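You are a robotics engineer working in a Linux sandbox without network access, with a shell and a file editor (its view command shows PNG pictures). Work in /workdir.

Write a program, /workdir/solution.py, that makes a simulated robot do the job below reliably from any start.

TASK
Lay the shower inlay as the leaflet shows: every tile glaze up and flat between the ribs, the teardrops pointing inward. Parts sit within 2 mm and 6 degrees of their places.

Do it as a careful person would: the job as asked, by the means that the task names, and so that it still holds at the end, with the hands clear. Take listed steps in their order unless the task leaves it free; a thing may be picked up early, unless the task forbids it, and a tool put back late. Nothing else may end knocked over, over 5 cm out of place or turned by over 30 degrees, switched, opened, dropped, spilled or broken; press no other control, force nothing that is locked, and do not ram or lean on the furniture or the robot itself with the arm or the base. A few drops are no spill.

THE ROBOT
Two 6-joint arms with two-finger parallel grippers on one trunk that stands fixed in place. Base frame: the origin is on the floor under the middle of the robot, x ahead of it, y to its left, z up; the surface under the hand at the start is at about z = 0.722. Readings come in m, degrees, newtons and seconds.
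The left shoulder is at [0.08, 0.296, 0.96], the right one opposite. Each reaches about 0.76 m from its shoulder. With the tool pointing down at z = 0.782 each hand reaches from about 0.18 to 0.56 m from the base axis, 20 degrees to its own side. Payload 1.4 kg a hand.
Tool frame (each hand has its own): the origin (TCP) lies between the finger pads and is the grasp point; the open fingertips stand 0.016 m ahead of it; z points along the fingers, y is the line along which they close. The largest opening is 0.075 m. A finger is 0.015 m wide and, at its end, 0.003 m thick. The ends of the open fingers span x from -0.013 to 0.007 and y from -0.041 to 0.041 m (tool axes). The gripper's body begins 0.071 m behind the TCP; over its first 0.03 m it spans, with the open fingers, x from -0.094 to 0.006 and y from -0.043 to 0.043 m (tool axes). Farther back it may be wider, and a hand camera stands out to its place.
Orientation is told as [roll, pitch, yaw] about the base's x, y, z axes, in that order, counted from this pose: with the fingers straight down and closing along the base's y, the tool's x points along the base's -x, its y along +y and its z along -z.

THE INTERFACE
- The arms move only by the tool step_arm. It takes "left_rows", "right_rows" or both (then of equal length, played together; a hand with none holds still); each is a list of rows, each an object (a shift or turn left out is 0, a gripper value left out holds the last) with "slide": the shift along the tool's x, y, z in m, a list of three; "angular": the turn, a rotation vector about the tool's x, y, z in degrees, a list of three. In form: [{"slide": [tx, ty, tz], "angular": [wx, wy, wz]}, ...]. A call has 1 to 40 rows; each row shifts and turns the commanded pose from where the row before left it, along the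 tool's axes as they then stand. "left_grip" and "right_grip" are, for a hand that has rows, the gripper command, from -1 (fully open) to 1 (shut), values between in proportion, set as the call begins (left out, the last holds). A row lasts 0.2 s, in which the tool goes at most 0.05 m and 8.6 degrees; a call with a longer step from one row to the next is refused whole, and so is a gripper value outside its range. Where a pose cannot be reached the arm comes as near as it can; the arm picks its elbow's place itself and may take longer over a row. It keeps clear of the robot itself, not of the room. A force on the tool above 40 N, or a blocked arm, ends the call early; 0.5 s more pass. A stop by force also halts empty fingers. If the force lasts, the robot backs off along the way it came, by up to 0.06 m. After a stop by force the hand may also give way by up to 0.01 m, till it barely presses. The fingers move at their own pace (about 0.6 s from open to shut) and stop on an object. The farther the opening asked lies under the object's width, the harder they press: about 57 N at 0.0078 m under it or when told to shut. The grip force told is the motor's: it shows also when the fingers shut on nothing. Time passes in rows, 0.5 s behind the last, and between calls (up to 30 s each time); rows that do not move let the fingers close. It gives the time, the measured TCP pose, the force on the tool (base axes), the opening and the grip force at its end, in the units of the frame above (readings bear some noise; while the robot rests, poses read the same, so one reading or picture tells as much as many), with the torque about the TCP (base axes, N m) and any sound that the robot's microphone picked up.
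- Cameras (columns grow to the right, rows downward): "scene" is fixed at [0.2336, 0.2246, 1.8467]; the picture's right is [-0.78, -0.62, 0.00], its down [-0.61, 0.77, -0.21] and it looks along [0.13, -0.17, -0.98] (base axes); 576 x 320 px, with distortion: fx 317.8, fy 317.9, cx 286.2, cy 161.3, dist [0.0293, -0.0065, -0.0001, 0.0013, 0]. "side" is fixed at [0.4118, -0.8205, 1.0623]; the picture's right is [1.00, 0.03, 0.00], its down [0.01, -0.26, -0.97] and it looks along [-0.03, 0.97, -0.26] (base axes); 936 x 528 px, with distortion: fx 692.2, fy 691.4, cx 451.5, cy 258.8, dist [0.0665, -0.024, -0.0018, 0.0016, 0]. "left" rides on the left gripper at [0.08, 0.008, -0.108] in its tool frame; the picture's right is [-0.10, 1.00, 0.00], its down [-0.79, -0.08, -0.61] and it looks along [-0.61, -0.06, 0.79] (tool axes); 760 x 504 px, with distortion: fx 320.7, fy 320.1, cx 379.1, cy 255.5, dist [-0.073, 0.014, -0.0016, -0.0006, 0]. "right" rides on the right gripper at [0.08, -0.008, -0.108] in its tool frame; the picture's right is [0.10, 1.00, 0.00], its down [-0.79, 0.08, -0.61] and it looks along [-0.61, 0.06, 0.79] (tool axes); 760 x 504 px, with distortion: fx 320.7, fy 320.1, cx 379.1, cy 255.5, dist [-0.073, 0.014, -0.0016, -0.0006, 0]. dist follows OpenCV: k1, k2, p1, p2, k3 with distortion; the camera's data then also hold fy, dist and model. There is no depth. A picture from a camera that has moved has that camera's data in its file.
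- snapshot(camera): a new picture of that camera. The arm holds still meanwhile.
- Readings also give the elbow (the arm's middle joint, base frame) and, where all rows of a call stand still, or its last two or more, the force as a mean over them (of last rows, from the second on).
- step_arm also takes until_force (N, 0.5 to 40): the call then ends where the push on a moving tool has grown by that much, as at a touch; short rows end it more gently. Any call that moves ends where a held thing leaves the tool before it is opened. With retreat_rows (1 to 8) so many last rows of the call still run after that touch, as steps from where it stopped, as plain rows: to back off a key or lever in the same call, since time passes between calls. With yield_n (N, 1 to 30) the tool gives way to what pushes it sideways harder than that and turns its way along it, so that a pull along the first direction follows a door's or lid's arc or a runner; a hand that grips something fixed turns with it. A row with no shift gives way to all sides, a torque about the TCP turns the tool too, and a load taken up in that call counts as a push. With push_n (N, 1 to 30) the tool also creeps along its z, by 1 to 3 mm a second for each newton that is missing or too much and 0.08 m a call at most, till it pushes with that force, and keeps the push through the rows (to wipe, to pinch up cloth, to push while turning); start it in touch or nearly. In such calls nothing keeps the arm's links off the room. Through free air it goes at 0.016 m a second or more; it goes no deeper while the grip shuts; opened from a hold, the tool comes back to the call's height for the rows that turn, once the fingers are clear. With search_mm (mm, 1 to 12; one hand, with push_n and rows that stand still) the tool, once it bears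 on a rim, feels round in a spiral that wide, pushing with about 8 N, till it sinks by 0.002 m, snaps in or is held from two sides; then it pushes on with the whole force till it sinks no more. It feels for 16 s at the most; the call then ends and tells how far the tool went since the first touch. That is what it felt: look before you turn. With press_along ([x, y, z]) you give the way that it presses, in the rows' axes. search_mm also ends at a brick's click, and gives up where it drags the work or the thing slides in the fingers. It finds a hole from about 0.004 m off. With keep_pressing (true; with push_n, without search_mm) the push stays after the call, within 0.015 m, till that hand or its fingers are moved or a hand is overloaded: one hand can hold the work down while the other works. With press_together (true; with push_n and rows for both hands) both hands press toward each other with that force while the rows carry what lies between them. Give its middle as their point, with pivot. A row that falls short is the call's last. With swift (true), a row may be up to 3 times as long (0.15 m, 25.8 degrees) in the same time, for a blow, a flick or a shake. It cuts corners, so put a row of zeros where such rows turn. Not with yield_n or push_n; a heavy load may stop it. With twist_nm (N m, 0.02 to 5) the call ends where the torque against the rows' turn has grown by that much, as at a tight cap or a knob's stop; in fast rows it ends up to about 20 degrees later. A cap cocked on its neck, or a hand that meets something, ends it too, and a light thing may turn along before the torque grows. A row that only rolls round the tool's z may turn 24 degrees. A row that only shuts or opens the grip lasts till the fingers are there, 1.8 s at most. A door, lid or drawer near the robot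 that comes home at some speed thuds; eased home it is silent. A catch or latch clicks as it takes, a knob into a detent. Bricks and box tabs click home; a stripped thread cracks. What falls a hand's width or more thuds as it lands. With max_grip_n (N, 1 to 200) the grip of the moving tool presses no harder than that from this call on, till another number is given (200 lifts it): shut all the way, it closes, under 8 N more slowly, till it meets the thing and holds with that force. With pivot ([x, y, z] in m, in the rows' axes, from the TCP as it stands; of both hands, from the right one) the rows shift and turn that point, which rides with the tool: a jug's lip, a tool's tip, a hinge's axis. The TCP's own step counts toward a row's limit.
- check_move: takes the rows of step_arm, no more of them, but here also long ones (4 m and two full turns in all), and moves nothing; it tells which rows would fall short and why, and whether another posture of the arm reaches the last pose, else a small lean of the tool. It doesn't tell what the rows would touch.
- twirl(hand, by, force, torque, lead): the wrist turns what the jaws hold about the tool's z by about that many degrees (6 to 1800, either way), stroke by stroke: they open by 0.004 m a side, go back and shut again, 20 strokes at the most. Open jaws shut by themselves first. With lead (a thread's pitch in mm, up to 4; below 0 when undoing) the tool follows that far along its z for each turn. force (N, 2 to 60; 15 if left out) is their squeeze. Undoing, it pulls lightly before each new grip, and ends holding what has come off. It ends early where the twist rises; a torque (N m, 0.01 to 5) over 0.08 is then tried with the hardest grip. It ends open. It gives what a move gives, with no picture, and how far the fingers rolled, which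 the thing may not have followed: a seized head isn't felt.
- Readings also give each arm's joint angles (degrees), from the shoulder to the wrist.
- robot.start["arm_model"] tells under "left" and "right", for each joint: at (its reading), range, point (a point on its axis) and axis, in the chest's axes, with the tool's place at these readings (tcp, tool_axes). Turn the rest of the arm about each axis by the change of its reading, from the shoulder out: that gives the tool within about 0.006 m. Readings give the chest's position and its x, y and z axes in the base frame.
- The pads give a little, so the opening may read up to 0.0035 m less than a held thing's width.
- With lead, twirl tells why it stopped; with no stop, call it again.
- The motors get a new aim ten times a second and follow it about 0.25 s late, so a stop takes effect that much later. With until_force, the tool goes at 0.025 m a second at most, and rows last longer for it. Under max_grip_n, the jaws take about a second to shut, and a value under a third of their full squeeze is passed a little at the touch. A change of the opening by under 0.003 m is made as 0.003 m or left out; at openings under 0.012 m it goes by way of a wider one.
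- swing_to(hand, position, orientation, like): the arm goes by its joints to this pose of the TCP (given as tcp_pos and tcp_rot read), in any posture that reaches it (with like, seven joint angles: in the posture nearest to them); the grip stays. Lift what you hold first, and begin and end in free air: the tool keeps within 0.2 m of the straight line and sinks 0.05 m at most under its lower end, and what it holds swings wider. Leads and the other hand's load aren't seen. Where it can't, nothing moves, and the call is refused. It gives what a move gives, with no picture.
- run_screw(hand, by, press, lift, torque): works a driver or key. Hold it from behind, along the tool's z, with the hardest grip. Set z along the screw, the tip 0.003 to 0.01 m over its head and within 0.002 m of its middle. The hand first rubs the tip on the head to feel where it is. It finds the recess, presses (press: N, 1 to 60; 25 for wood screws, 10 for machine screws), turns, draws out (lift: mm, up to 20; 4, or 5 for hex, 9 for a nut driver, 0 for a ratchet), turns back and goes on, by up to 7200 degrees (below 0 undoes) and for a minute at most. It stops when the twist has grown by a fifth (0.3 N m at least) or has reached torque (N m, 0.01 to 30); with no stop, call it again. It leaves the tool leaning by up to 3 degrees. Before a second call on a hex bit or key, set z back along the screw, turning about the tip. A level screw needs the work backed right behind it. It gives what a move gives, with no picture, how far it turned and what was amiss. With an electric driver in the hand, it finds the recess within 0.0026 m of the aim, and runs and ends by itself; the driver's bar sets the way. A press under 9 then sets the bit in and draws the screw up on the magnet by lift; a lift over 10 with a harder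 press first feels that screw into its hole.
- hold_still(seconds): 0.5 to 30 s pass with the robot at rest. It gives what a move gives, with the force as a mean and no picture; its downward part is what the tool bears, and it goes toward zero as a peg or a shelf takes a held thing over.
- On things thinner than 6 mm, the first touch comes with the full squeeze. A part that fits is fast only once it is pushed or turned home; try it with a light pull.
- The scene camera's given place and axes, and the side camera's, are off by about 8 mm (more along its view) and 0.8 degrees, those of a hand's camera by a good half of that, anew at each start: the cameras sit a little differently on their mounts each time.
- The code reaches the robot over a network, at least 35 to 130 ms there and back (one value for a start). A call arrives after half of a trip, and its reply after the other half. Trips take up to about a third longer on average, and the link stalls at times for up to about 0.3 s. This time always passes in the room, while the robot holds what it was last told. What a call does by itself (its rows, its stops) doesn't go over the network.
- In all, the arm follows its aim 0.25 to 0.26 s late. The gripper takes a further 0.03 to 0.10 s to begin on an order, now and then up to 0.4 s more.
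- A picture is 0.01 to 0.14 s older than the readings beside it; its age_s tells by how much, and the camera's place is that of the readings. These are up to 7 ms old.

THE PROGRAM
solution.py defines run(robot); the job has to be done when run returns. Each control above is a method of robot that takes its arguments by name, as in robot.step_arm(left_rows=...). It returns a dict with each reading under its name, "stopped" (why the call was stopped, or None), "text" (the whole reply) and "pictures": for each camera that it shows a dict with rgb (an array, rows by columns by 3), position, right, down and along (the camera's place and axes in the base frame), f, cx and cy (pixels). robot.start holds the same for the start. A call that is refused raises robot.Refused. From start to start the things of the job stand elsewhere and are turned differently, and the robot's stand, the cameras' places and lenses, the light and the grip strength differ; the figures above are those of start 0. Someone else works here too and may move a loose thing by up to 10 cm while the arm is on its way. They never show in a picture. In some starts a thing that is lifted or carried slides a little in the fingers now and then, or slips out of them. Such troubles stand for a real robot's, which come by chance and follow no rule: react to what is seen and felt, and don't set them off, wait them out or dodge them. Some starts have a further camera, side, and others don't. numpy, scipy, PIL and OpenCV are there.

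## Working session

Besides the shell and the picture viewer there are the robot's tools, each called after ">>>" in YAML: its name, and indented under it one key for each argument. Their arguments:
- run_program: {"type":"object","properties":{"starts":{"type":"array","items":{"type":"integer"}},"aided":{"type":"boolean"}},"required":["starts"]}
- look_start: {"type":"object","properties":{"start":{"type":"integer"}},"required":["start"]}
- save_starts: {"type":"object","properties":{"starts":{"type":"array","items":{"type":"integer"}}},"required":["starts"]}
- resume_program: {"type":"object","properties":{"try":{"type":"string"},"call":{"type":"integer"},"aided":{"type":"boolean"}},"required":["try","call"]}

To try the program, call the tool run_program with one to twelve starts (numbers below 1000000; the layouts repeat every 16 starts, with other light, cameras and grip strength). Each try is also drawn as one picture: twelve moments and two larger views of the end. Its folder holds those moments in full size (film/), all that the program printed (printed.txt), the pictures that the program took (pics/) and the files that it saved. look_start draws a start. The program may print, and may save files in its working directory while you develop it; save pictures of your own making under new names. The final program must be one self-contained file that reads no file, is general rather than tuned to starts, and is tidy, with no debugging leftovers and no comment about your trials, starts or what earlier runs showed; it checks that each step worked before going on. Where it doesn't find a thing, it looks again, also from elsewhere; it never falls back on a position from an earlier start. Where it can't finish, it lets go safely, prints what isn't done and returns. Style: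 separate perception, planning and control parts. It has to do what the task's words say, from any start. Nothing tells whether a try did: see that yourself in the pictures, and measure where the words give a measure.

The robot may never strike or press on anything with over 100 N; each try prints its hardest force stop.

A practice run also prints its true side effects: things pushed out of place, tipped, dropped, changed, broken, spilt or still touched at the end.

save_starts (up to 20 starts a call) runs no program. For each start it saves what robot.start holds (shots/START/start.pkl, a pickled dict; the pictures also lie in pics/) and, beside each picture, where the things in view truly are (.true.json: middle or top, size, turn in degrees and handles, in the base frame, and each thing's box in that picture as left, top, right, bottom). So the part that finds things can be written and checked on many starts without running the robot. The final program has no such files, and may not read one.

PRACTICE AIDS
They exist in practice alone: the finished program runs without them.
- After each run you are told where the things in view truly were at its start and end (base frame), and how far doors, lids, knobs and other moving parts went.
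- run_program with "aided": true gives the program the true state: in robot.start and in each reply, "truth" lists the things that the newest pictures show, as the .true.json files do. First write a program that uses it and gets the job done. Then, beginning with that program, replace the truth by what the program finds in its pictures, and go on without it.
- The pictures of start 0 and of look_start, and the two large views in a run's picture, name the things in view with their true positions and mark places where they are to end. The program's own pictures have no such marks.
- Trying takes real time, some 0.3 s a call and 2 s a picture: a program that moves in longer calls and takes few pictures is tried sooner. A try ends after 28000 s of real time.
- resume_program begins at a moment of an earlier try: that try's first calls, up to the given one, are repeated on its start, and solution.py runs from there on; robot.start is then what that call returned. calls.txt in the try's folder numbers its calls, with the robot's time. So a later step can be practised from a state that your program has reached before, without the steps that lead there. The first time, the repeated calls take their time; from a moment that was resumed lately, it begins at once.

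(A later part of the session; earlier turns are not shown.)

```bash
cd /workdir && cat src/40_detect.py src/45_world.py
```

```text
# ======================================================================================
# Perception: finding things
# ======================================================================================

class TopView:
    """A view redrawn as seen from above on a level plane; rows run along x, columns along y."""

    def __init__(self, view, height, step, radius=0.42):
        camera = view.camera()
        above = camera[2, 3] - height
        radius = min(radius, 2.6 * above)
        self.height, self.step, self.corner = height, step, camera[:2, 3] - radius
        line = np.arange(0, 2 * radius, step, dtype=np.float32) - np.float32(radius)
        x, y = np.meshgrid(line, line, indexing="ij")
        sight = np.stack([x, y, np.full_like(x, -above)], -1) @ camera[:3, :3].astype(np.float32)
        pixels = view.project(sight)
        self.valid = view.is_free(pixels) & (sight[..., 2] > 0.02) & (np.hypot(x, y) < radius)
        self.rgb = pick_pixels(cv2.GaussianBlur(view.rgb, (0, 0), 0.8), pixels).astype(np.float32)
        self.tints = tints(self.rgb) - view.wood

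    def point(self, cell):
        return self.corner + np.asarray(cell) * self.step

    def cell(self, point):
        return (np.asarray(point)[..., :2] - self.corner) / self.step


def disc(diameter):
    return cv2.getStructuringElement(cv2.MORPH_ELLIPSE, (diameter, diameter))


def tray_stencil(yaw, scale, step):
    half, fine = int(0.17 / step), 4
    image = np.zeros(((2 * half + 1) * fine,) * 2, np.float32)
    for solid in TRAY_MODEL.solids:
        if solid.edges:
            cells = (solid.corners @ attitude(yaw).T)[:, 1::-1] * scale / step + half + 0.5
            cv2.fillConvexPoly(image, cv2.convexHull((cells * fine).astype(np.int32)), 1.0)
    image = cv2.resize(image, None, fx=1 / fine, fy=1 / fine, interpolation=cv2.INTER_AREA)
    image = cv2.GaussianBlur(image, (0, 0), 1.0)
    return unit((image - image.mean()).ravel()).reshape(image.shape)


def guess_trays(view):
    """Likely poses of the tray, from the thin coloured lines of its ribs and rim."""
    top = TopView(view, FLOOR + RIDGE, MM)
    tones = top.rgb @ OPPONENT.T
    lines = cv2.morphologyEx(norm(tones[..., 1:]), cv2.MORPH_TOPHAT, disc(11))
    lines = np.minimum(lines, 30) * cv2.erode(top.valid.astype(np.uint8), disc(7))
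    lines = cv2.resize(lines, None, fx=0.5, fy=0.5, interpolation=cv2.INTER_AREA)
    margin = int(0.17 / (2 * MM))
    lines = np.pad(cv2.GaussianBlur(lines, (0, 0), 1.0), margin)
    eye, guesses = view.camera()[:3, 3], []
    for yaw, scale in itertools.product(np.arange(-90, 90, 4.5) * DEG, (0.94, 1, 1.06)):
        match = cv2.matchTemplate(lines, tray_stencil(yaw, scale, 2 * MM), cv2.TM_CCORR)
        cell = np.array(np.unravel_index(match.argmax(), match.shape))
        middle = eye + (np.r_[top.point(2 * cell + 0.5), FLOOR] - eye) / scale
        guesses.append((match.max(), flat(*middle, yaw)))
    return [where for _, where in sorted(guesses, key=lambda guess: -guess[0])[:4]]


def peaks(merit, floor, apart):
    best = (merit > floor) & (merit == cv2.dilate(merit, np.ones((apart, apart))))
    cells = np.argwhere(best)
    return cells[np.argsort(-merit[best])][:14]


def guess_tiles(top):
    """Shapes and rough poses of patches that have a tile's size and lie on bare wood."""
    tint = top.tints
    unlike = np.clip((norm(tint[..., :2]) - 0.08) / 0.1, 0, 1)
    unlike = np.maximum(unlike, np.clip((-tint[..., 2] - 0.7) / 0.3, 0, 1)) * top.valid

    def share(image, kernel):
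        kernel = kernel.astype(np.float32) / kernel.sum()
        seen = cv2.filter2D(top.valid.astype(np.float32), -1, kernel, borderType=0)
        total = cv2.filter2D(image.astype(np.float32), -1, kernel, borderType=0)
        return total / np.maximum(seen, 1e-3), seen

    guesses = []
    for shape, bright in (("octagon", 0), ("dot", 1)):
        size = SIZES[shape][0]
        line = np.arange(-int(0.9 * size / top.step) - 3, int(0.9 * size / top.step) + 4) * top.step
        radius = np.hypot(*np.meshgrid(line, line))
        ring = (radius > 0.55 * size + 4 * MM) & (radius < 0.55 * size + 12 * MM)
        inside, seen = share(unlike, radius < 0.5 * size)
        merit = (inside - share(unlike, ring)[0]) * (seen > 0.7)
        guesses += [(shape, top.point(cell), None) for cell in peaks(merit, 0.42, 13)]
    green = ((tint[..., 0] < -0.3) & (tint[..., 1] < 0.1 - 0.25 * tint[..., 0]) & top.valid)
    count, labels, stats, _ = cv2.connectedComponentsWithStats(green.astype(np.uint8))
    for label in np.flatnonzero(stats[:, cv2.CC_STAT_AREA] * top.step ** 2 > 600 * MM ** 2):
        points = top.point(np.argwhere(labels == label))
        axes = np.linalg.svd(points - points.mean(0), full_matrices=False)[2]
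        low, high = np.percentile(points @ axes.T, (0.3, 99.7), axis=0)
        length, width = high - low
        if width < 24 * MM and 55 * MM < length < 250 * MM:
            guesses.append(("strip", (low + high) / 2 @ axes, np.arctan2(axes[0, 1], axes[0, 0])))
    return guesses


def face_tints(view, tile, points):
    """The tints at points of a tile's glaze, and which of these points show."""
    return view.tints_at(apply(tile.pose, np.c_[points, np.full(len(points), tile.height)]))


def circle(radius, count=48):
    angle = np.linspace(0, 2 * np.pi, count, endpoint=False)
    return radius * np.c_[np.cos(angle), np.sin(angle)]


def glaze_kind(view, tile):
    """Which glaze a tile has, by its tint beside the wood's; glare only makes it paler."""
    points = circle(5 * MM if tile.shape == "dot" else 0.41 * tile.width) * [tile.length / tile.width, 1]
    tint, shows = face_tints(view, tile, points)
    if shows.mean() < (0.15 if tile.shape == "strip" else 0.4):
        return None
    redder, bluer, lighter = np.median(tint[shows], axis=0)
    if tile.shape == "strip":
        return "green" if redder < -0.15 and bluer < 0.18 else None
    if tile.shape == "dot":
        if bluer < -0.1 and lighter > -0.4:
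            return "yellow"
        return "black" if -0.35 < redder < 0.05 and 0.08 < bluer < 0.55 and lighter < 0.1 else None
    if redder > 0.05:
        return "red"
    if bluer > 0.5 or drop_heading(view, tile) is not None:
        return "blue"
    return "white" if lighter > 0 and bluer > 0.1 and shows.mean() > 0.6 else None


def drop_heading(view, tile):
    """The turn from a blue tile's x to its teardrop's tip, or None where that is unclear."""
    points = np.concatenate([circle(radius) for radius in np.arange(4, 23, 2) * MM])
    tint, shows = face_tints(view, tile, points)
    if shows.mean() < 0.6:
        return None
    turns, matches = np.arange(8) * 45 * DEG, []
    for turn in turns:
        x, y = (points[shows] @ attitude(turn)[:2, :2]).T / MM
        drop = (np.hypot(x + 8.5, y) < 12) | ((x > -4) & (np.abs(y) < 0.445 * (21 - x)))
        matches.append(np.corrcoef(drop, -tint[shows, 1])[0, 1])
    second, best = np.sort(matches)[-2:]
    return turns[np.argmax(matches)] if best > max(0.7, second + 0.1) else None


def outline_yaw(view, tile):
    """The turn about the vertical at which the glaze's outline meets the strongest edges."""
    rim = side_points(tile.shape, 7, 0.4 * MM).reshape(-1, 2)
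    turns = np.arange(12) / 12 * 2 * np.pi / SYMMETRY[tile.shape]
    merits = []
    for turn in turns:
        frame = tile.pose @ flat(0, 0, tile.height, turn)
        sides = [view.pixels_of(apply(frame, np.c_[rim + side * unit(rim), 0 * rim[:, 0]]))
                 for side in (-1.2 * MM, 1.2 * MM)]
        inner, outer = pick_pixels(view.tones, np.array(sides))
        merits.append((norm(inner - outer) * view.is_free(sides[1])).sum())
    return turns[np.argmax(merits)]


def lies_on_wood(view, tile):
    """Whether enough of the tile shows, with bare wood on every side that shows."""
    rim, least = side_points(tile.shape, 10), {"dot": 0.8, "octagon": 0.5, "strip": 0.15}[tile.shape]
    if face_tints(view, tile, rim.reshape(-1, 2))[1].mean() < least:
        return False
    bare = []
    for side in rim:
        around = prism(side + 13 * MM * unit(side.mean(0)), 0, tile.height)
        tint, shows = view.tints_at(apply(tile.pose, around))
        like = (norm(tint[:, :2]) < 0.16).reshape(2, -1).any(0)[shows.reshape(2, -1).all(0)]
        bare.append(like.mean() if len(like) > 2 else 1.0)
    return min(bare[1::2]) > 0.3 if tile.shape == "strip" else np.mean(bare) > 0.4


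def slide_to_end(view, tile):
    """How far along its length a strip has to slide to meet its ends, or None if neither shows."""
    half, beyond = round(tile.length / 2 / MM), 7
    line = np.arange(-3 * half, 3 * half + 1) * MM
    tint, shows = face_tints(view, tile, np.c_[line, 0 * line])
    green, bare = np.minimum(-0.2, 0.05 - tint[:, 1]) - tint[:, 0], 0.065 - norm(tint[:, :2] - (-0.03, 0.12))
    alike = np.clip((bare if tile.fallen else green) / 0.05, -1, 1) * shows
    window = np.pad(np.ones(2 * half + 1), beyond, constant_values=-1)
    best = np.argmax(np.correlate(alike, window, "valid"))
    covered = alike[best:best + len(window)] * window
    ends = covered[:2 * beyond].mean(), covered[-2 * beyond:].mean()
    return line[best + beyond + half] if max(ends) > 0.55 and min(ends) > -0.1 else None


def find_tiles(view, tray):
    """The tiles that lie on the table in this view."""
    top = TopView(view, TABLE + 10 * MM, 2 * MM)
    eye, tiles = view.camera()[:3, 3], []
    for shape, point, yaw in guess_tiles(top):
        height = SIZES[shape][2]
        seen_at = 0.8 * height if yaw is None else height
        point = point + (eye[:2] - point) * (seen_at - 10 * MM) / (eye[2] - TABLE - 10 * MM)
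        where = flat(*point, TABLE, yaw or 0.0)
        if (np.abs(invert(tray.pose) @ where)[:2, 3] < OUTER + 4 * MM).all():
            continue
        sample = {"strip": "green", "octagon": "white", "dot": "black"}[shape]
        tile = Tile(sample, where, spread(0.3, 10, 4, 0.3))
        fit(view, [tile], reaches=(5, 3), hold_camera=True)
        slide, turn = (0, outline_yaw(view, tile)) if yaw is None else (slide_to_end(view, tile), 0.0)
        if slide is None:
            continue
        tile.pose = tile.pose @ flat(slide, 0, 0, turn)
        fit(view, [tile], reaches=(3, 2), hold_camera=True)
        least = 0.72 if shape == "dot" else 0.86
        if tile.score < least or tile.seen < 10 or not lies_on_wood(view, tile):
            continue
        kind = glaze_kind(view, tile)
        turn = drop_heading(view, tile) if kind == "blue" else 0.0
        if kind and turn is not None:
            tiles.append(Tile(kind, tile.pose @ flat(0, 0, 0, turn)))
            tiles[-1].score = tile.score
    kept = []
    for tile in sorted(tiles, key=lambda tile: (tile.shape == "dot", -tile.score)):
        if all(gap_between(tile.footprint(), other.footprint()) > -5 * MM for other in kept):
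            kept.append(tile)
    return kept


# ======================================================================================
# Perception: what is known of the table
# ======================================================================================

class Slot:
    """A place in the tray, the kind of tile that the leaflet puts there, and the tile that it has.

    Its state is "empty", "unsure" (not looked at since the tile was touched), "perched" (the
    tile rests on a rib) or "seated".
    """

    def __init__(self, kind, u, v, turn=0.0):
        self.kind, self.local = kind, flat(u, v, 0, turn)
        self.tile, self.state = None, "empty"
        self.nudges = self.failures = 0

    def may_nudge(self):
        return SHAPES[self.kind] != "strip" and self.nudges < 4

    def __str__(self):
        return "{} tile at ({:.0f}, {:.0f}) mm in the tray".format(self.kind, *self.local[:2, 3] / MM)


def leaflet_steps():
    signs = list(itertools.product((1, -1), repeat=2))
    return [
        [Slot("green", s * CHANNEL, 0, 90 * DEG) for s in (1, -1)],
        [Slot("red", 0, s * PITCH / 2) for s in (1, -1)],
        [Slot("white", 0, s * 1.5 * PITCH) for s in (1, -1)]
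        + [Slot("white", s * PITCH, t * PITCH / 2) for s, t in signs],
        [Slot("blue", s * PITCH, t * 1.5 * PITCH, np.arctan2(-t, -s)) for s, t in signs],
        [Slot("black", s * PITCH / 2, t * PITCH, 45 * DEG) for s, t in signs]
        + [Slot("yellow", s * PITCH / 2, 0, 45 * DEG) for s in (1, -1)],
    ]


def share_in_view(view, tile):
    points = side_points(tile.shape, 8)[1::2].reshape(-1, 2)
    points = np.r_[points, points * 0.5]
    return face_tints(view, tile, points)[1].mean()


def sight_range(view, points):
    """The camera's distance from points, counted longer for a slanting sight."""
    sight = view.camera()[:3, 3] - points
    return norm(sight) ** 2 / np.maximum(sight[..., 2], 0.01)


def levelled(where, height=TABLE):
    return flat(*where[:2, 3], height, angles_of(where)[0])


def surprise(forecast, covariance, found):
    change = twist_between(forecast, found)
    return change @ np.linalg.solve(covariance, change)


def overlap(one, other):
    return gap_between(one.footprint(), other.footprint()) < -3 * MM


def agree(bodies):
    """Whether a fair part of these bodies' edges was found in the picture."""
    found = sum(body.score * body.seen for body in bodies)
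    return found > max(12, 0.4 * sum(body.seen for body in bodies))


class World:
    """The tray, its slots and the loose tiles, kept up to date from the hands' pictures."""

    LAID = spread(0.2, 0.5, 0.45, 0.15)
    LOOSE = spread(0.15, 2, 3, 0.15)
    ASTRAY = spread(1, 2, 2, 0.6)
    HELD = np.array([0.2 * DEG, 0.4 * DEG, 0.3 * DEG, 2 * MM, 0.3 * MM, 0.4 * MM])
    SLID = HELD * [2, 5, 1, 1.5, 1, 3]
    FRESH_STRIP = HELD * [1, 1, 1, 1, 1, 5]
    CELLS = np.array([(x, y, TABLE) for x in np.arange(0.2, 0.8, 0.04) for y in np.arange(-0.6, 0.61, 0.04)])
    MOVED = 160

    def __init__(self):
        self.tray, self.tray_lost = None, False
        self.loose, self.mirages, self.handled = [], [], set()
        self.steps = leaflet_steps()
        self.slots = [slot for step in self.steps for slot in step]
        self.doubt = np.zeros(len(self.CELLS))

    def having(self, state):
        return [slot for slot in self.slots if slot.state == state]

    def missing(self):
        """The kinds of which fewer tiles are known than slots are left."""
        wanted = Counter(slot.kind for slot in self.having("empty"))
        return set(wanted - Counter(tile.kind for tile in self.loose))

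    def stray(self):
        """The topmost of the wanted tiles that lie on the tray or on something else, or None."""
        kinds = [slot.kind for slot in self.having("empty")]
        strays = [tile for tile in self.loose if tile.kind in kinds and not tile.on_table()]
        return max(strays, key=Tile.top, default=None)

    def farthest(self):
        """The table is free of other things up to this far ahead."""
        return 0.56 if self.tray is None else self.tray.pose[0, 3] + 0.22

    def expect(self, slot):
        """Note that a tile should now sit in this slot."""
        slot.tile, slot.state = Tile(slot.kind, self.place_of(slot)), "unsure"

    def judge(self, slot, seating):
        """Note what the pictures have shown of a slot; a tile that has been nudged is doubted less."""
        perched, turn = seating.perched(0.02 - 0.05 * slot.nudges), seating.wrong_turn()
        tile = perched or seating.seated[0]
        if seating.is_there() and not turn and (not perched or slot.may_nudge()):
            slot.tile, slot.state = tile, "perched" if perched else "seated"
            return
        slot.tile, slot.state = None, "empty"
        slot.failures += 1
        if seating.is_there():
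            self.loose.append(tile.twin(tile.pose @ flat(0, 0, 0, turn)))
        else:
            self.suspect(tile.middle(), 0.05, 5)

    def _add_stray(self, tile):
        """A tile that has only just missed a slot of its kind belongs to that slot; any other is loose."""
        for slot in self.having("empty"):
            twin = tile.twin(turned_like(tile.pose, self.place_of(slot), tile.symmetry))
            offset = invert(self.place_of(slot)) @ twin.pose
            miss = norm(offset[:2, 3]) + abs(angles_of(offset)[0]) * tile.length / 2
            reach, state = (8 * MM, "perched") if slot.may_nudge() else (1.5 * MM, "unsure")
            if slot.kind == tile.kind and miss < reach and not tile.fallen:
                slot.tile, slot.state = twin, state
                return
        self.loose.append(tile)

    def suspect(self, point, radius, weight=1.0):
        """Note that a tile may lie near this point."""
        self.doubt += weight * np.exp(-0.5 * (norm((self.CELLS - point)[:, :2]) / radius) ** 2)

    def least_known(self):
        """The point round which a missing tile most likely lies; asking again gives another."""
        nearness = np.exp(-0.5 * (norm(self.CELLS[:, None] - self.CELLS) / 0.07) ** 2)
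        self.doubt *= np.abs(self.CELLS[:, 0] - self.tray.pose[0, 3] - 0.05) < 0.21
        best = (nearness @ self.doubt).argmax()
        self.doubt *= 1 - 0.5 * nearness[best]
        return self.CELLS[best]

    def place_of(self, slot):
        return self.tray.pose @ slot.local

    def laid(self):
        return [slot.tile for slot in self.slots if slot.tile]

    def bodies(self):
        return [self.tray] + self.laid() + self.loose

    def find_tray(self, hand):
        """Find the tray wherever it lies; its first sighting sets the frame for both hands.

        The ribs repeat, so a pose's merit is the count of edge points found less those missed.
        """
        view = hand.view()
        start, covariance = view.hand, view.covariance

        def attempt(guess, reaches):
            tray = self.tray or Body(TRAY_MODEL, levelled(guess, FLOOR))
            view.hand = tray.pose @ invert(turned_like(guess, tray.pose, 2)) @ start
            view.covariance, marks = covariance, [tray] + [tile.twin() for tile in self.laid()]
            fit(view, marks, reaches=reaches)
            merit = sum(mark.seen * (2 * mark.score - 1) for mark in marks)
            return merit, start @ invert(view.hand) @ tray.pose

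        def best(guesses, reaches):
            return max((attempt(guess, reaches) for guess in guesses), key=lambda result: result[0])

        _, seen = best(guess_trays(view) + ([self.tray.pose] if self.tray else []), (12, 10, 8, 6, 4, 2.5))
        lattice = itertools.product((-PITCH, 0, PITCH), repeat=2)
        merit, seen = best([seen @ shift(u, v) for u, v in lattice], (3, 2))
        if merit < 480:
            return False
        if self.tray is None:
            self.tray = Body(TRAY_MODEL, levelled(seen, FLOOR))
            self.suspect(seen[:3, 3], 0.3)
        elif surprise(start, covariance, self.tray.pose @ invert(seen) @ start) > self.MOVED:
            self._move_tray(seen)
        attempt(seen, (3, 2))
        hand.calibration.learn(view)
        return True

    def _move_tray(self, seen):
        change = levelled(seen, FLOOR) @ invert(self.tray.pose)
        for body in [self.tray] + self.laid():
            body.pose = change @ body.pose

    def look(self, hand, search=False):
        """Take a picture, and fit the hand, its load and the loose tiles to it."""
        view = hand.view()
        twins = self._locate(view, hand, (7, 5, 3, 2))
        if not view.sure or view.surprise > self.MOVED / 4:
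            hand.wait()
            view = hand.view()
            twins = self._locate(view, hand, (7, 5, 3, 2))
        if not view.sure:
            twins = self._locate(view, hand, (16, 12, 9, 6, 4, 2.5))
        moved = view.on_tray and view.surprise > self.MOVED
        if moved:
            self._move_tray(hand.where() @ invert(view.hand) @ self.tray.pose)
            self._locate(view, hand, (7, 5, 3, 2))
        if view.sure:
            hand.calibration.learn(view)
        self.tray_lost = not view.on_tray and view.bodies[0].seen > 300
        if moved or self.tray_lost:
            raise Trouble("the tray is not where it was")
        if hand.load:
            self._follow_load(view, hand)
        for tile, twin in twins.items():
            tile.score = twin.score * view.sure * (twin.seen >= 8)
            if tile.score > 0.7 and sight_range(view, tile.middle()) < max(tile.range, 0.3):
                tile.pose = levelled(twin.pose) if tile.on_table() else twin.pose
                tile.range = sight_range(view, tile.middle())
        if search:
            self._take_in(view, twins)
        return view

    def _locate(self, view, hand, reaches):
        """Fit the hand to the known things; gives the loose tiles in view with their fitted twins."""
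        view.hand, view.covariance = forecast, covariance = hand.where(), hand.calibration.uncertainty()
        marks = [Body(TRAY_MODEL, self.tray.pose)]
        marks += [slot.tile.twin(spread=self.LAID if slot.state == "seated" else self.ASTRAY)
                  for slot in self.slots if slot.tile and share_in_view(view, slot.tile) > 0]
        twins = {tile: tile.twin(spread=self.LOOSE if tile.on_table() else self.ASTRAY)
                 for tile in self.loose if share_in_view(view, tile) > 0.2}
        view.bodies = bodies = marks + list(twins.values())
        if hand.load:
            hand.load.pose = view.hand @ hand.grip
        fit(view, bodies + [hand.load] * bool(hand.load), reaches=reaches)
        view.sure = agree(bodies)
        view.on_tray = view.sure and agree(marks)
        if not view.sure:
            view.hand, view.covariance = forecast, covariance
        view.surprise = surprise(forecast, covariance, view.hand)
        return twins

    def _follow_load(self, view, hand):
        """Measure how a tile sits in the fingers: at the first look, and again if it has slid."""
        best, bonus = hand.load, 0.12 if hand.grip_seen else -1
        best.pose = view.hand @ hand.grip
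        held = self.FRESH_STRIP if best.shape == "strip" and not hand.grip_seen else self.HELD
        for slide, deviation in [(0, held)] + [(slide * MM, self.SLID) for slide in (0, 4, -4, 9, -9)]:
            if best.score + bonus > 0.87:
                break
            twin = self._fit_load(view, best.twin(view.hand @ shift(slide) @ hand.grip, deviation))
            if twin.seen >= 8 and twin.score > best.score + bonus:
                best, bonus = twin, 0.12 * (deviation is held)
        slide = slide_to_end(view, best) if best.shape == "strip" else None
        if slide and abs(slide) > 2 * MM:
            twin = self._fit_load(view, best.twin(best.pose @ shift(slide), held))
            best = twin if twin.score > best.score + 0.03 else best
        hand.load.pose, hand.load.score = best.pose, best.score
        hand.grip, hand.grip_seen = invert(view.hand) @ best.pose, True

    def _fit_load(self, view, tile):
        tile.in_hand = True
        fit(view, [tile], self.bodies(), reaches=(5, 4, 3, 2, 2, 2), hold_camera=True)
        return tile

    def _take_in(self, view, twins):
        """Drop the tiles that have left their places, and add or renew those that the view shows."""
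        shows = [view.is_free(view.pixels_of(self.CELLS + [x, y, 0])) for x, y in circle(0.03, 4)]
        quality = np.clip((0.62 - sight_range(view, self.CELLS)) / 0.25, 0, 1)
        self.doubt *= 1 - 0.85 * np.all(shows, axis=0) * quality
        for tile, twin in twins.items():
            covered = tile.on_table() and (self.missing() & self.handled or self._under_stray(tile))
            if (tile.score < 0.45 and share_in_view(view, tile) > 0.7
                    and sight_range(view, tile.middle()) < 0.5 and not covered):
                self.lose(tile)
                view.bodies.remove(twin)
        for new in find_tiles(view, self.tray):
            new.pose = levelled(new.pose)
            new.range = sight_range(view, new.middle()) / max(share_in_view(view, new), 0.1)
            rivals = [tile for tile in self.loose if overlap(tile, new)]
            nearer = all(new.range < 1.2 * tile.range and tile.on_table() for tile in rivals)
            if nearer and self._real(view, new):
                self.loose = [tile for tile in self.loose if tile not in rivals] + [new]
                view.bodies = [body for body in view.bodies if body not in map(twins.get, rivals)] + [new]
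        for kind in self.missing() & self.handled if view.sure else ():
            places = [self.place_of(slot) for slot in self.having("empty") if slot.kind == kind]
            stray = find_stray(view, kind, places)
            if stray and self._real(view, stray):
                self._add_stray(stray)

    def _under_stray(self, tile):
        return any(overlap(tile, other) for other in self.loose if not other.on_table())

    def _real(self, view, tile):
        """Whether a find is not a laid tile, the tape on the table's edge, or where the fingers met nothing."""
        top = apply(invert(view.camera()) @ tile.pose, [(0, 0, tile.height)])
        behind = first_hits(solids_of(self.laid(), view.camera()), top[:, :2] / top[:, 2:])[1] < top[:, 2]
        on_edge = tile.shape == "strip" and tile.footprint()[:, 0].max() < self.tray.pose[0, 3] - 0.12
        return not (behind[0] or on_edge or any(norm(tile.middle() - point) < 8 * MM for point in self.mirages))

    def lose(self, tile):
        self.loose = [other for other in self.loose if other is not tile]
        self.suspect(tile.middle(), 0.07, 2)

    def nearest(self, tile, within):
        """The loose tile of the same kind that now lies where this one was, or None."""
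        alike = [(norm(other.middle() - tile.middle()), k) for k, other in enumerate(self.loose)
                 if other.kind == tile.kind]
        return self.loose[min(alike)[1]] if alike and min(alike)[0] < within else None

    def obstacles(self, but=None):
        """Outlines and top heights of what stands on the table."""
        parts = [(TRAY_OUTLINE, RIDGE)] + [(outline, RIM) for outline in BARS + TRIANGLES]
        return ([(carry_outline(self.tray.pose, outline), FLOOR + height) for outline, height in parts]
                + [(tile.footprint(), tile.top()) for tile in self.loose + self.laid() if tile is not but])
```

```bash
cd /workdir && cat dev_h.py dev_s.py dev_i.py g4.py ev.py; cat src/42_strays.py
```

```text
FAULT=dict(rng=None,done=set())
_sd=Worker.set_down
def set_down(self,plan):
    hand,tile=plan.hand,plan.hand.load;W=self.world
    if FAULT['rng'] is None: FAULT['rng']=np.random.default_rng(int(abs(hand.robot.start['left_tcp_pos'][1])*1e4)+1)
    rng=FAULT['rng'];k=len(W.having('seated'))
    if not plan.slot or k in FAULT['done']: return _sd(self,plan)
    FAULT['done'].add(k);mode=rng.choice(['side','offset','drop'],p=[1,0,0])
    if mode=='side':
        pl=Planner(W,self.hands);best=(np.inf,None)
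        for there in itertools.islice(pl.free_places(tile),300):
            for s in (-1,1):
                g=there.pose@shift(0,0,9*MM)@pose(attitude(0.,0.,s*55*DEG));h=g@invert(hand.grip)
                c=pl.pose_costs(hand,h[None],tile.width+8*MM,W.obstacles(),MM)[0]+3*rng.random()
                if c<best[0]: best=(c,h)
        if best[1] is None: mode='drop'
        else: self.travel(hand,raised(best[1],10*MM),pace=.025);W.look(hand);hand.move(best[1],pace=.01);hand.push(np.array([0,0,-3*MM]));W.look(hand)
    if mode=='offset':
        a=rng.uniform(0,6.28);d=rng.uniform(2,6)*MM
        g=plan.goal@flat(d*np.cos(a),d*np.sin(a),12*MM,rng.normal(0,1.5)*DEG);st=descent(hand,plan,W)[0]
        self.travel(hand,raised(st.pose,10*MM)@invert(hand.grip),pace=.025);W.look(hand)
        st.pose=shift(d*np.cos(a),d*np.sin(a))@st.pose;self.steer(hand,st,True)
    if mode=='drop':
        end=raised(plan.goal,30*MM)@invert(hand.grip);a,b=polar(hand,raised(hand.where(),55*MM)),polar(hand,end)
        f=rng.uniform(.3,1);self.travel(hand,from_polar(hand,a+f*(b-a)),pace=.025)
    r=invert(W.tray.pose)@hand.where()@hand.grip;P('FAULT',mode,tile.kind,r[:3,3]/MM,ang(r))
    hand.set_opening(tile.width+(5 if mode=='side' else 10)*MM);self.withdraw(hand);hand.set_opening(0)
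    raise Trouble('injected slip')
Worker.set_down=set_down
Job.SECONDS=1000
def work(self):
    self.prepare();self.complete(self.world.steps[0])
Job.work=work
def finish2(self):
    self.let_go();P('EMPTY',[str(s)+s.state for s in self.world.steps[0] if s.state!='seated'],'t',max(h.clock() for h in self.hands))
Job.finish=finish2
Job.SECONDS=900
def run(robot):
    np.set_printoptions(suppress=True,precision=4)
    st={'r':robot.hold_still(seconds=.5)};ims=[]
    def R(): return Rotation.from_euler("xyz", st['r']["right_tcp_rot"], degrees=True).as_matrix()@HAND_IN_TOOL[:3,:3]
    def shot(name):
        r=st['r'];print(name,r['right_tcp_pos'],r['right_tcp_rot'],r['right_force'],r['right_gripper_width'])
        im=np.asarray(robot.snapshot(camera='right')['pictures']['right']['rgb'])[40:270,290:470].copy()
        im=cv2.resize(im,None,fx=2,fy=2,interpolation=cv2.INTER_CUBIC);cv2.putText(im,name,(4,18),0,.6,(255,255,0),2);ims.append(im)
    def go(w,n=2,**o):
        st['r']=robot.step_arm(right_rows=[{'slide':(R().T@np.array(w)/n).tolist()}]*n+[{}],**o)
    shot('start')
    pass
    go([0,0,0],right_grip=1-2*(16+5)/75);shot('open')
    for k in range(6): go(-R()[:,2]*.003);shot(f'back{k}')
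    cv2.imwrite('seq.png',np.vstack([np.hstack(ims[:4]),np.hstack(ims[4:])])[...,::-1])
import re,sys
from show import *
for run in sys.argv[1:]:
    txt=open(f'runs/{run}/log.txt').read();L=load(run)
    blks=re.split(r'(?=^PLAN )',txt,flags=re.M)
    for b,nx in zip(blks,blks[1:]+['']):
        if not b.startswith('PLAN take green!') or 'steer' not in b: continue
        lines=b.split('\n');i=max(k for k,l in enumerate(lines) if 'steer' in l);j=min(k for k,l in enumerate(lines) if 'steer' in l)
        n=int(re.search(r'#(\d+)',lines[i-1])[1]);e=L[n];H=e['hand'];T=e['load'][1]
        c=apply(T,[(x,y,0) for x in (-.1125,.1125) for y in (-.008,.008)])[:,2]-TABLE
        print(run,n,'NEXT',nx[5:17],'hand',(angles_of(H)/DEG).round(0),'z',round((H[2,3]-TABLE)/MM,1),'edge',(np.sort(c.reshape(2,2),1)[:,0]/MM).round(1),lines[i-1].split('load')[1][:70])
        for l in lines[j-1:i-1]:
            if 'adjust' in l: print('      ',l[l.index('lag'):])
            elif '#' in l: print('      ',l[:80])
import sys,re
run=sys.argv[1];lo,hi=(int(sys.argv[2]),int(sys.argv[3])) if len(sys.argv)>3 else (0,9999)
n=0;last=None;rep=0;out=[]
for l in open(f'runs/{run}/log.txt'):
    m=re.match(r'  #(\d+)',l)
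    if m: n=int(m[1]);continue
    if not lo<=n<=hi or l.startswith(('    adj','  steer True','  took','LOOSE','MOUNT','EMPTY')): continue
    l=re.sub(r'\s+',' ',l.strip());l=re.sub(r'(\d+\.\d)\d+',r'\1',l) if not l.startswith('CHECK') else l
    l=l.replace(' mm in the tray','').replace(' tile at','').replace('[ ','[').replace('TROUBLE','!').replace('PLAN ','')
    l=re.sub(r' [\d.]+s t (\d+)\.\d',r' t\1',l)
    key=l[:22]
    if key==last and not l.startswith(('take','drag','CHECK')): rep+=1;continue
    if rep: out[-1]+=f' x{rep+1}'
    last,rep=key,0;out.append(f'{n} {l[:150]}')
print('\n'.join(out))
# ======================================================================================
# Perception: tiles that lie on other things
# ======================================================================================

def surface(bodies, points):
    """The height of the uppermost thing at each point of the table."""
    far = 100.0
    above = pose(np.diag([1.0, -1, -1]), (0, 0, far))
    depth = first_hits(solids_of(bodies, above), points[:, :2] * [1, -1] / (far - TABLE))[1]
    return np.maximum(far - depth, TABLE)


def lay_on(tile, bodies):
    """The pose in which a tile, let down where it is, comes to rest on these bodies."""
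    underside = np.r_[face_grid(tile.shape, 0.9 * MM)[0], side_points(tile.shape, 50).reshape(-1, 2)]
    centre, along = tile.pose[:2, 3], tile.pose[:3, 0]
    where = flat(*centre, TABLE, np.arctan2(along[1], along[0]))
    for _ in range(2):
        points = carry_outline(where, underside)
        points = np.c_[points - centre, surface(bodies, points)]
        planes = ConvexHull(np.r_[points, [[0, 0, 0]]]).equations
        planes = planes[planes[:, 2] > 0.5]
        heights = -planes[:, 3] / planes[:, 2]
        up = planes[heights.argmin(), :3]
        side = unit(np.cross(up, along))
        where = pose(np.c_[np.cross(side, up), side, up], (*centre, heights.min()))
    return where


def misfits(view, guesses, bodies):
    """How badly each guess at a tile, and last no tile at all, explains the colours round its edge.

    Each guess splits the picture by what should show where; the right one leaves the parts most
    even. The figures are zero if the tile is out of view.
    """
    first, camera = guesses[0], view.camera()
    spots, inside = face_grid(first.shape, (0.5 if first.shape == "dot" else 0.7) * MM, 5 * MM)
    spots = spots[inside < 5 * MM]
    points = apply(first.pose, np.c_[spots, np.full(len(spots), first.height)])
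    tint, shows = view.tints_at(points)
    if shows.mean() < 0.25:
        return np.zeros(len(guesses) + 1)
    tint, rays = tint[shows], apply(invert(camera), points[shows])
    rays, solids = rays[:, :2] / rays[:, 2:], solids_of(bodies, camera)
    hit, depth = first_hits(solids, rays)
    behind, splits = materials_of(solids, hit), []
    for guess in guesses:
        own = solids_of([guess], camera)
        hit, near = first_hits(own, rays)
        splits.append(np.where(near < depth, np.where(hit == 1, -1, materials_of(own, hit)), behind))

    def unevenness(part):
        scatter = (np.abs(part - np.median(part, axis=0)).sum(0) + 1) / (len(part) + 5)
        return len(part) * np.log(scatter + [0.02, 0.02, 0.05]).sum()

    return np.array([sum(unevenness(tint[split == label]) for label in np.unique(split))
                     for split in splits + [behind]]) / len(spots)


class Seating:
    """Gathers from pictures whether a tile sits in its place, has just missed it or is not there."""

    def __init__(self, kind, place, bodies):
        outline = tile_outline(SHAPES[kind])
        lever = norm(outline - np.roll(outline, 1, axis=0)).max() / 2

        def near(miss, shifts):
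            changes = [shift(*way) for way in circle(miss, shifts)]
            changes += [flat(0, 0, 0, s * miss / lever) for s in (-1, 1)]
            return [Tile(kind, place @ change) for change in changes]

        self.place = place
        self.seated = [Tile(kind, place)] + near(0.5 * MM, 4)
        self.missed = [tile.twin(lay_on(tile, self._round(bodies)))
                       for tile in near(2.2 * MM, 8) + near(4.5 * MM, 8)]
        self.misfits, self.scores, self.turns, self.headings = 0.0, [], [], []

    def _round(self, bodies):
        return [body for body in bodies if norm((body.pose - self.place)[:2, 3]) > 8 * MM]

    def _nearest_miss(self):
        return self.missed[self.misfits[len(self.seated):-1].argmin()]

    def weigh(self, view):
        bodies = self._round(view.bodies)
        self.misfits += misfits(view, self.seated + self.missed, bodies) * view.on_tray
        tile = self.seated[0] if self.lead() > -0.12 else self._nearest_miss()
        tile = tile.twin(spread=spread(0.5, 6, 0.6, 0.4))
        fit(view, [tile], bodies, reaches=(4, 3, 2.5, 2), hold_camera=True)
        if view.on_tray and tile.seen >= 12:
            self.scores.append(tile.score)
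            self.turns.append(angles_of(invert(self.place) @ tile.pose)[0])
            self.headings.append(drop_heading(view, tile) if tile.kind == "blue" else None)

    def lead(self):
        """By how much a seated tile explains the pictures better than one that missed."""
        return self.misfits[len(self.seated):-1].min() - self.misfits[:len(self.seated)].min()

    def perched(self, least):
        """The tile as it rests on a rib, or None if it is square in its pocket with this lead."""
        turn = np.median(self.turns or [0.0])
        if self.lead() > -0.2 and abs(turn) > 3.7 * DEG:
            return self.seated[0].twin(self.place @ flat(0, 0, 2 * MM, turn))
        return self._nearest_miss() if self.lead() < least else None

    def is_there(self):
        return max(self.scores, default=0) > 0.5 and self.misfits[-1] > self.misfits[:-1].min() + 0.2

    def is_plain(self):
        return self.is_there() and not self.perched(0.15) and not self.wrong_turn()

    def wrong_turn(self):
        """By how much a teardrop points astray."""
        return Counter(turn for turn in self.headings + [0.0] if turn is not None).most_common(1)[0][0]


def unexpected(view, top, wanted):
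    """For each cell: how much better its colour suits a material than what should be there."""
    camera, palette = view.camera(), tints(np.array(list(COLOURS.values())))
    palette -= palette[MATERIALS.index("wood")]
    cells = np.argwhere(top.valid)
    rays = apply(invert(camera), np.c_[top.point(cells), np.full(len(cells), top.height)])
    solids, tint = solids_of(view.bodies, camera), top.tints[top.valid]
    known = materials_of(solids, first_hits(solids, rays[:, :2] / rays[:, 2:])[0])
    for material in np.flatnonzero(np.bincount(known) > 400):
        palette[material] = np.median(tint[known == material], axis=0)
    distances = norm((tint[:, None] - palette) * [1, 1, 0.4])
    lead = distances[np.arange(len(known)), known] - distances[:, MATERIALS.index(wanted)]
    evidence = np.zeros(top.valid.shape, np.float32)
    evidence[top.valid] = np.clip(lead / 0.12, -1, 1)
    return evidence


def guess_strays(view, top, kind, fallen):
    """Rough poses, on the top view's plane, of patches that have a tile's size and colour."""
    shape = SHAPES[kind]
    evidence = unexpected(view, top, "bare" if fallen else kind)
    reach = int(SIZES[shape][0] / 2 / top.step) + 6
    cells = np.mgrid[-reach:reach + 1, -reach:reach + 1].transpose(1, 2, 0) * top.step
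    yaws, merits = np.arange(60 if shape == "strip" else 1) * 3 * DEG, []
    for yaw in yaws:
        inside = depth_inside(tile_outline(shape), cells @ attitude(yaw)[:2, :2])
        face, ring = inside > 0, (inside < -3 * MM) & (inside > -9 * MM)
        merits.append(cv2.filter2D(evidence, -1, face / face.sum(), borderType=0)
                      - cv2.filter2D(np.maximum(evidence, 0), -1, ring / ring.sum(), borderType=0) / 2)
    merit, best = np.max(merits, axis=0), np.argmax(merits, axis=0)
    return [flat(*top.point(cell), top.height, yaws[best[tuple(cell)]])
            for cell in peaks(merit, 0.12, 15)[:6]]


def settle(view, tile):
    """Let a tile down on the things under it while its top keeps its place in the picture."""
    eye, top = view.camera()[:3, 3], apply(tile.pose, (0, 0, tile.height))
    for _ in range(2):
        tile.pose = lay_on(tile, view.bodies)
        now = apply(tile.pose, (0, 0, tile.height))
        tile.pose = shift(*(eye + (top - eye) * (eye - now)[2] / (eye - top)[2] - now)) @ tile.pose


def fit_stray(view, tile):
    """Fit a tile that lies on other things, from a rough pose."""
    for reaches, deviation in (((7, 5, 4, 3), spread(2, 5, 4, 0.5)), ((4, 3, 2, 2), spread(2, 3, 2, 0.7))):
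        settle(view, tile)
        tile.spread = deviation * ([0.1, 0.1, 1, 1, 1, 0.2] if tile.on_table() else 1)
        if tile.shape == "strip":
            tile.pose = tile.pose @ shift(slide_to_end(view, tile) or 0.0)
        else:
            tile.pose = tile.pose @ flat(0, 0, 0, outline_yaw(view, tile))
        fit(view, [tile], view.bodies, reaches=reaches, hold_camera=True)
    return tile


def fit_near(view, kind, place):
    """Fit a tile that sits in a place or has just missed it."""
    seating = Seating(kind, place, view.bodies)
    seating.weigh(view)
    tile = (seating.perched(0) or seating.seated[0]).twin(spread=spread(1, 1, 1, 0.5))
    fit(view, [tile], view.bodies, hold_camera=True)
    return tile


def shows_well(view, tile):
    """Whether a tile is near, and enough of it is in view to tell where it lies."""
    share = share_in_view(view, tile)
    enough = share > 0.4 and slide_to_end(view, tile) is not None if tile.shape == "strip" else share > 0.7
    return enough and sight_range(view, tile.middle()) < 0.5


def find_stray(view, kind, places):
    """A tile of this kind that lies on other things, on its side or tilted in a place, or None."""
    top, strip = TopView(view, FLOOR + 16 * MM, 2 * MM, radius=0.3), SHAPES[kind] == "strip"
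    tiles, found = [fit_near(view, kind, place) for place in places if strip], []
    for fallen in (False, True)[:1 + strip]:
        for where, turn in itertools.product(guess_strays(view, top, kind, fallen), (0, np.pi)[:1 + fallen]):
            tile = Tile(kind, where, fallen=fallen)
            tile.pose = where @ flat(0, 0, -tile.height, turn)
            tiles.append(fit_stray(view, tile))
    for tile in tiles:
        gain = np.diff(misfits(view, [tile], view.bodies))[0]
        heading = drop_heading(view, tile) if kind == "blue" else 0.0
        if (tile.score > (0.78 if strip else 0.72) and gain > 0.15 and shows_well(view, tile)
                and heading is not None and (glaze_kind(view, tile) == kind) != tile.fallen):
            tile.pose = tile.pose @ flat(0, 0, 0, heading)
            found.append((gain + tile.score, tile))
    return max(found, key=lambda pair: pair[0], default=(0, None))[1]
```

```bash
cd /workdir && cp -r src src_026 && cat src/60_paths.py && cat ed.py && cat runs/025_start41/log.txt | grep -v '^  #\|adjust\|LOOSE' | cut -c1-170 | tail -50
```

```text
# ======================================================================================
# Planning: ways and viewpoints
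# ======================================================================================

def polar(hand, where):
    """A pose as heading, distance and height of the fingertips, and yaw, lean and roll."""
    out = where[:2, 3] - hand.arm.base[:2]
    heading = np.arctan2(out[1], out[0])
    yaw, lean, roll = angles_of(where)
    return np.array([heading, norm(out), where[2, 3], wrap(yaw - heading), lean, roll])


def from_polar(hand, values):
    heading, distance, height, yaw, lean, roll = np.moveaxis(np.asarray(values), -1, 0)
    x, y = hand.arm.base[:2]
    position = np.stack([x + distance * np.cos(heading), y + distance * np.sin(heading), height], -1)
    return pose(attitude(heading + yaw, lean, roll), position)


def route(hand, start, end, pace):
    """Poses to ask for on a way round the shoulder, drawn in where the arm would not reach."""
    first, last = polar(hand, start), polar(hand, end)
    part = np.linspace(0, 1, 41)[:, None]
    path = hand.calibration.to_read(from_polar(hand, first + part * (last - first)))
    room = trunk_clearance(path)
    path[:, 0, 3] += np.maximum(np.minimum(np.interp(part[:, 0], (0, 1), room[[0, -1]]), 0.02) - room, 0)
    margins = np.clip(hand.arm.margin(path[[0, -1]]), 0, 6 * DEG)
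    bulge = 25 * DEG * np.sin(np.pi * part) * min(norm((end - start)[:2, 3]) / 0.2, 1)
    bend = np.minimum(np.interp(part, (0, 1), hand.arm.joints(path[[0, -1]])[:, 2]) + bulge, 45 * DEG)
    path = hand.arm.nearest(path, np.interp(part, (0, 1), margins), bend)
    steps = np.array([twist_between(*pair) for pair in zip(path, path[1:])])
    swing = np.abs(np.diff(hand.arm.joints(path)[:, :4], axis=0)).max(1)
    rows = np.max([norm(steps[:, 3:]) / pace, norm(steps[:, :3]) / (7.5 * DEG), swing / (5 * DEG)], axis=0)
    length = np.r_[0, np.cumsum(rows)]
    count = int(1.5 * length[-1]) + 2
    time = np.arange(1, count + 1) / count
    index = np.interp(time * time * (3 - 2 * time) * length[-1], length, np.arange(41))
    whole = np.minimum(index.astype(int), 39)
    return [displace(path[k], steps[k] * (i - k)) for i, k in zip(index, whole)]


def viewpoint(hand, point, distance, yaw, lean, farthest):
    """A pose within reach, near this yaw and lean, that shows the point clear of the fingers."""
    options = np.array(list(itertools.product(
        np.arange(-180, 180, 15), np.arange(-20, 51, 10), np.arange(-30, 31, 10)))) * DEG
    turns = attitude(yaw + options[:, 0], *options[:, 1:].T)
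    gaze = np.array([np.sin(15 * DEG), 0, -np.cos(15 * DEG)])
    hands = pose(turns, point - turns @ (hand.mount[:3, 3] + distance * gaze))
    hands[:, 0, 3] -= np.maximum(jut(hands) - farthest, 0)
    sights = point - (hands @ hand.mount)[:, :3, 3]
    slant, astray = (np.arccos(np.minimum((unit(sights) * way).sum(1), 1)) for way in ((0, 0, -1), turns @ gaze))
    readings = hand.calibration.to_read(hands)
    cost = slant + astray + 0.25 * np.abs(options[:, 0]) + 0.8 * np.abs(options[:, 1] - lean)
    cost += 30 * np.maximum(8 * DEG - hand.arm.margin(readings), 0)
    cost += 100 * np.maximum(TABLE + 0.05 - hands[:, 2, 3], 0)
    cost += 100 * np.maximum(0.015 - trunk_clearance(readings), 0)
    return hands[cost.argmin()]


def trunk_clearance(readings):
    """How far the balls round the gripper and its camera stay from the beam that bears the arms."""
    balls = np.array([[-79, 0, 137, 26], [28, 0, 78, 70], [83, 34, 77, 34], [83, -34, 77, 34]]) * MM
    centres = balls[:, :3] @ readings[..., :3, :3].swapaxes(-1, -2) + readings[..., None, :3, 3]
    beyond = np.abs(centres) - BEAM
    return (norm(np.maximum(beyond, 0)) + np.minimum(beyond.max(-1), 0) - balls[:, 3]).min(-1)


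def hand_points(opening):
    """Points on the outside of the fingers, and on the lower corners of the body and camera."""
    finger = np.array([[-1.3, 2.7, 0], [0, 0, 0], [6.5, 3, 2.5], [13, 0, 5], [13, 3.5, 5],
                       [-1.3, 4.4, 10], [8, 4.4, 10], [17.5, 4.4, 10], [17.5, 0, 10],
                       [-1.3, 6, 20], [12, 6, 20], [26.5, 6, 20], [-1.3, 7.6, 29],
                       [34.5, 7.6, 29], [49.5, 14, 46], [-1.5, 23, 66], [50, 23, 66],
                       [0, 46, 76], [25, 46, 76], [50, 46, 76]]) * MM + [0, opening / 2, 0]
    body = np.array([[-1, 43, 85], [50, 43, 85], [99, 43, 85], [99, 0, 85],
                     [-92, 25, 108], [-92, 0, 108]]) * MM
    half = np.r_[finger, body]
    return np.r_[half, half * [1, -1, 1]]


def clearance(hands, points, obstacles):
    """The least distance, roughly, from these points of each hand to the table or an obstacle."""
    points = points @ hands[..., :3, :3].swapaxes(-1, -2) + hands[..., None, :3, 3]
    least = points[..., 2] - TABLE + MM
    low = least < 0.06
    near, gaps = points[low], least[low]
    first, last = near[:, :2].min(0, initial=9) - 0.01, near[:, :2].max(0, initial=-9) + 0.01
    for outline, top in obstacles:
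        if (outline.max(0) > first).all() and (outline.min(0) < last).all():
            gaps = np.minimum(gaps, np.maximum(-depth_inside(outline, near[:, :2]), near[:, 2] - top))
    least[low] = gaps
    return least.min(-1)


def jut(hands):
    """How far ahead the gripper comes, measured along the slope of the leaflet behind the tiles."""
    parts = np.array([[0, 0, 0], [99, 43, 85], [99, -43, 85], [0, 43, 85], [0, -43, 85], [-92, 0, 108]]) * MM
    points = parts @ hands[..., :3, :3].swapaxes(-1, -2) + hands[..., None, :3, 3]
    return (points[..., 0] - 0.55 * (points[..., 2] - TABLE)).max(-1)


def sub(path,a,b):
    path='/workdir/'+path if path.startswith(('src/','dev_')) else '/workdir/src/'+path
    s=open(path).read(); assert s.count(a)==1,(path,a,s.count(a)); open(path,'w').write(s.replace(a,b))
def cut(path,a,b,new):
    """replace from a (inclusive) up to b (exclusive)"""
    path='/workdir/'+path if path.startswith(('src/','dev_')) else '/workdir/src/'+path
    s=open(path).read(); assert s.count(a)==1,(path,a,s.count(a)); i=s.index(a); j=len(s) if b is None else s.index(b,i+1)
    open(path,'w').write(s[:i]+new+s[j:])
TROUBLE injected slip
STRAY green! [ 135.59 -491.54  -12.37] [-0.33  0.03 -0.01] 0.89 loose 34
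PLAN take green left 1.57 [540.52 304.14 722.  ] [72.01 -0.    0.  ] grasp [-0. -5.  0.] [-66.3   0.    9.5] 27.2 green tile at (94, 0) mm in the tray 0.2s t 266.8
  took 13.4 42.5 grip [67.81  0.   -2.85] [ 0.    5.23 -0.  ]
  steer True z 13.0 err [-0.94  0.65  1.11] [-0.2  -0.56 -0.15]
  steer True z 3.5 err [-0.25 -0.99  2.54] [ 0.02 -1.15  0.35]
  steer True z 3.0 err [0.31 0.53 0.53] [-0.03  0.59 -0.51]
  steer True z 1.2 err [-0.14  0.59  1.65] [-0.04  0.75 -0.16]
CHECK green tile at (94, 0) mm in the tray 0 filled 44 2 seated  -0.02/0.24 +0.67/1.48 [0.97 0.9 ] [-0.11  0.05]
PLAN take green! right 2.72 [ 470.93 -442.16  722.03] [-1.04  0.03 -0.01] grasp [-0.  5.  0.] [-49.3   0.    9.5] 27.2 [ 381.44 -297.52] 8.6s t 316.6
TROUBLE the tile is not where it was
STRAY green! [ 204.71 -540.03  -12.37] [ 0.73 -0.01 -0.06] 0.83 loose 52
PLAN take green! right 3.60 [ 539.45 -491.5   722.03] [ 0.02 -0.01 -0.06] grasp [-0. 10.  0.] [-93.2   0.    9.5] 27.2 [ 381.44 -297.52] 5.7s t 421.6
TROUBLE neither end of the strip shows
STRAY green! [ 204.98 -538.89  -12.32] [ 0.89 -0.04 -0.07] 0.82 loose 54
PLAN take green! right 3.43 [ 539.73 -490.36  722.08] [ 0.18 -0.04 -0.07] grasp [-0. 15.  0.] [-62.4   0.    9.5] 27.2 [ 471.44 -297.52] 5.7s t 439.5
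  took 16.3 38.5 grip [ 57.64   0.   -24.86] [ -0.   -14.84   0.  ]
  steer True z -3.2 err [0.45 0.6  0.65] [ 0.11 -0.61 -1.29]
  steer True z -4.7 err [ 1.21  1.27 -1.4 ] [-0.16 -0.09  0.33]
STRAY green! [ 136.89 -338.27  -12.43] [0.63 0.04 0.18] 0.92 loose 62
PLAN take green! right 2.70 [ 474.13 -288.91  721.97] [-0.08  0.04  0.18] grasp [-0.  5.  0.] [-49.3   0.    9.5] 27.2 [ 381.44 -297.52] 10.4s t 485.0
TROUBLE neither end of the strip shows
STRAY green! [ 136.03 -341.23  -12.44] [0.44 0.03 0.01] 0.87 loose 64
PLAN take green! right 3.27 [ 473.24 -291.86  721.96] [-0.27  0.03  0.01] grasp [-0. -0.  0.] [-80.6   0.    9.5] 27.2 [ 411.44 -297.52] 10.1s t 507.6
TROUBLE neither end of the strip shows
STRAY green! [ 136.39 -341.86  -12.39] [ 0.29  0.02 -0.24] 0.92 loose 69
PLAN take green! right 3.67 [ 473.59 -292.5   722.01] [-0.42  0.02 -0.24] grasp [-0. 10.  0.] [-78.2   0.    9.5] 27.2 [ 411.44 -297.52] 11.2s t 550.6
TROUBLE neither end of the strip shows
STRAY green! [ 135.99 -341.27  -12.36] [ 0.3  -0.01 -0.12] 0.93 loose 71
PLAN take green! right 3.87 [ 473.19 -291.9   722.04] [-0.41 -0.01 -0.12] grasp [-0. -5.  0.] [-51.3   0.    9.5] 27.2 [ 512.9  -428.98] 11.3s t 575.8
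  took 16.6 37.2 grip [51.35  0.   -4.75] [-0.    4.66  0.  ]
  steer True z -3.2 err [-0.4   0.78  0.09] [-0.25 -0.49  0.32]
  steer True z -4.7 err [-0.05  2.38 -3.8 ] [-0.38 -0.32  2.01]
STRAY green! [ 185.78 -478.98  -12.39] [-90.99  -0.02   0.  ] 0.78 loose 85
PLAN take green! right 2.56 [ 521.28 -430.22  722.01] [-91.7   -0.02   0.  ] grasp [-0. -0.  0.] [-50.6   0.    9.5] 27.2 [ 482.9  -398.98] 8.5s t 686.5
TROUBLE the tile is not where it was
PLAN take green! right 3.12 [ 521.73 -426.55  722.  ] [-91.4  -0.    0. ] grasp [180. -10.   0.] [82.  -0.   9.5] 27.2 [ 512.9  -398.98] 8.6s t 705.7
  took 16.6 37.9 grip [82.57  0.    6.02] [180.   -10.08  -0.  ]
  steer True z -3.2 err [0.47 0.48 0.24] [-0.07  0.11 -1.31]
  steer True z -4.7 err [ 0.21  3.19 -2.95] [ 0.12 -0.12  0.17]
NO PLAN ['green tile at (94, 0) mm in the tray', 'green tile at (-94, 0) mm in the tray'] [] 0.0s
TROUBLE no tile can be had
NO PLAN ['green tile at (94, 0) mm in the tray', 'green tile at (-94, 0) mm in the tray'] [] 0.0s
TROUBLE no tile can be had
NO PLAN ['green tile at (94, 0) mm in the tray', 'green tile at (-94, 0) mm in the tray'] [] 0.0s
TROUBLE no tile can be had
NO PLAN ['green tile at (94, 0) mm in the tray', 'green tile at (-94, 0) mm in the tray'] [] 0.0s
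TROUBLE no tile can be had
EMPTY ['green tile at (-94, 0) mm in the trayempty'] t 1008.6
END cpu 187 looks 120
```

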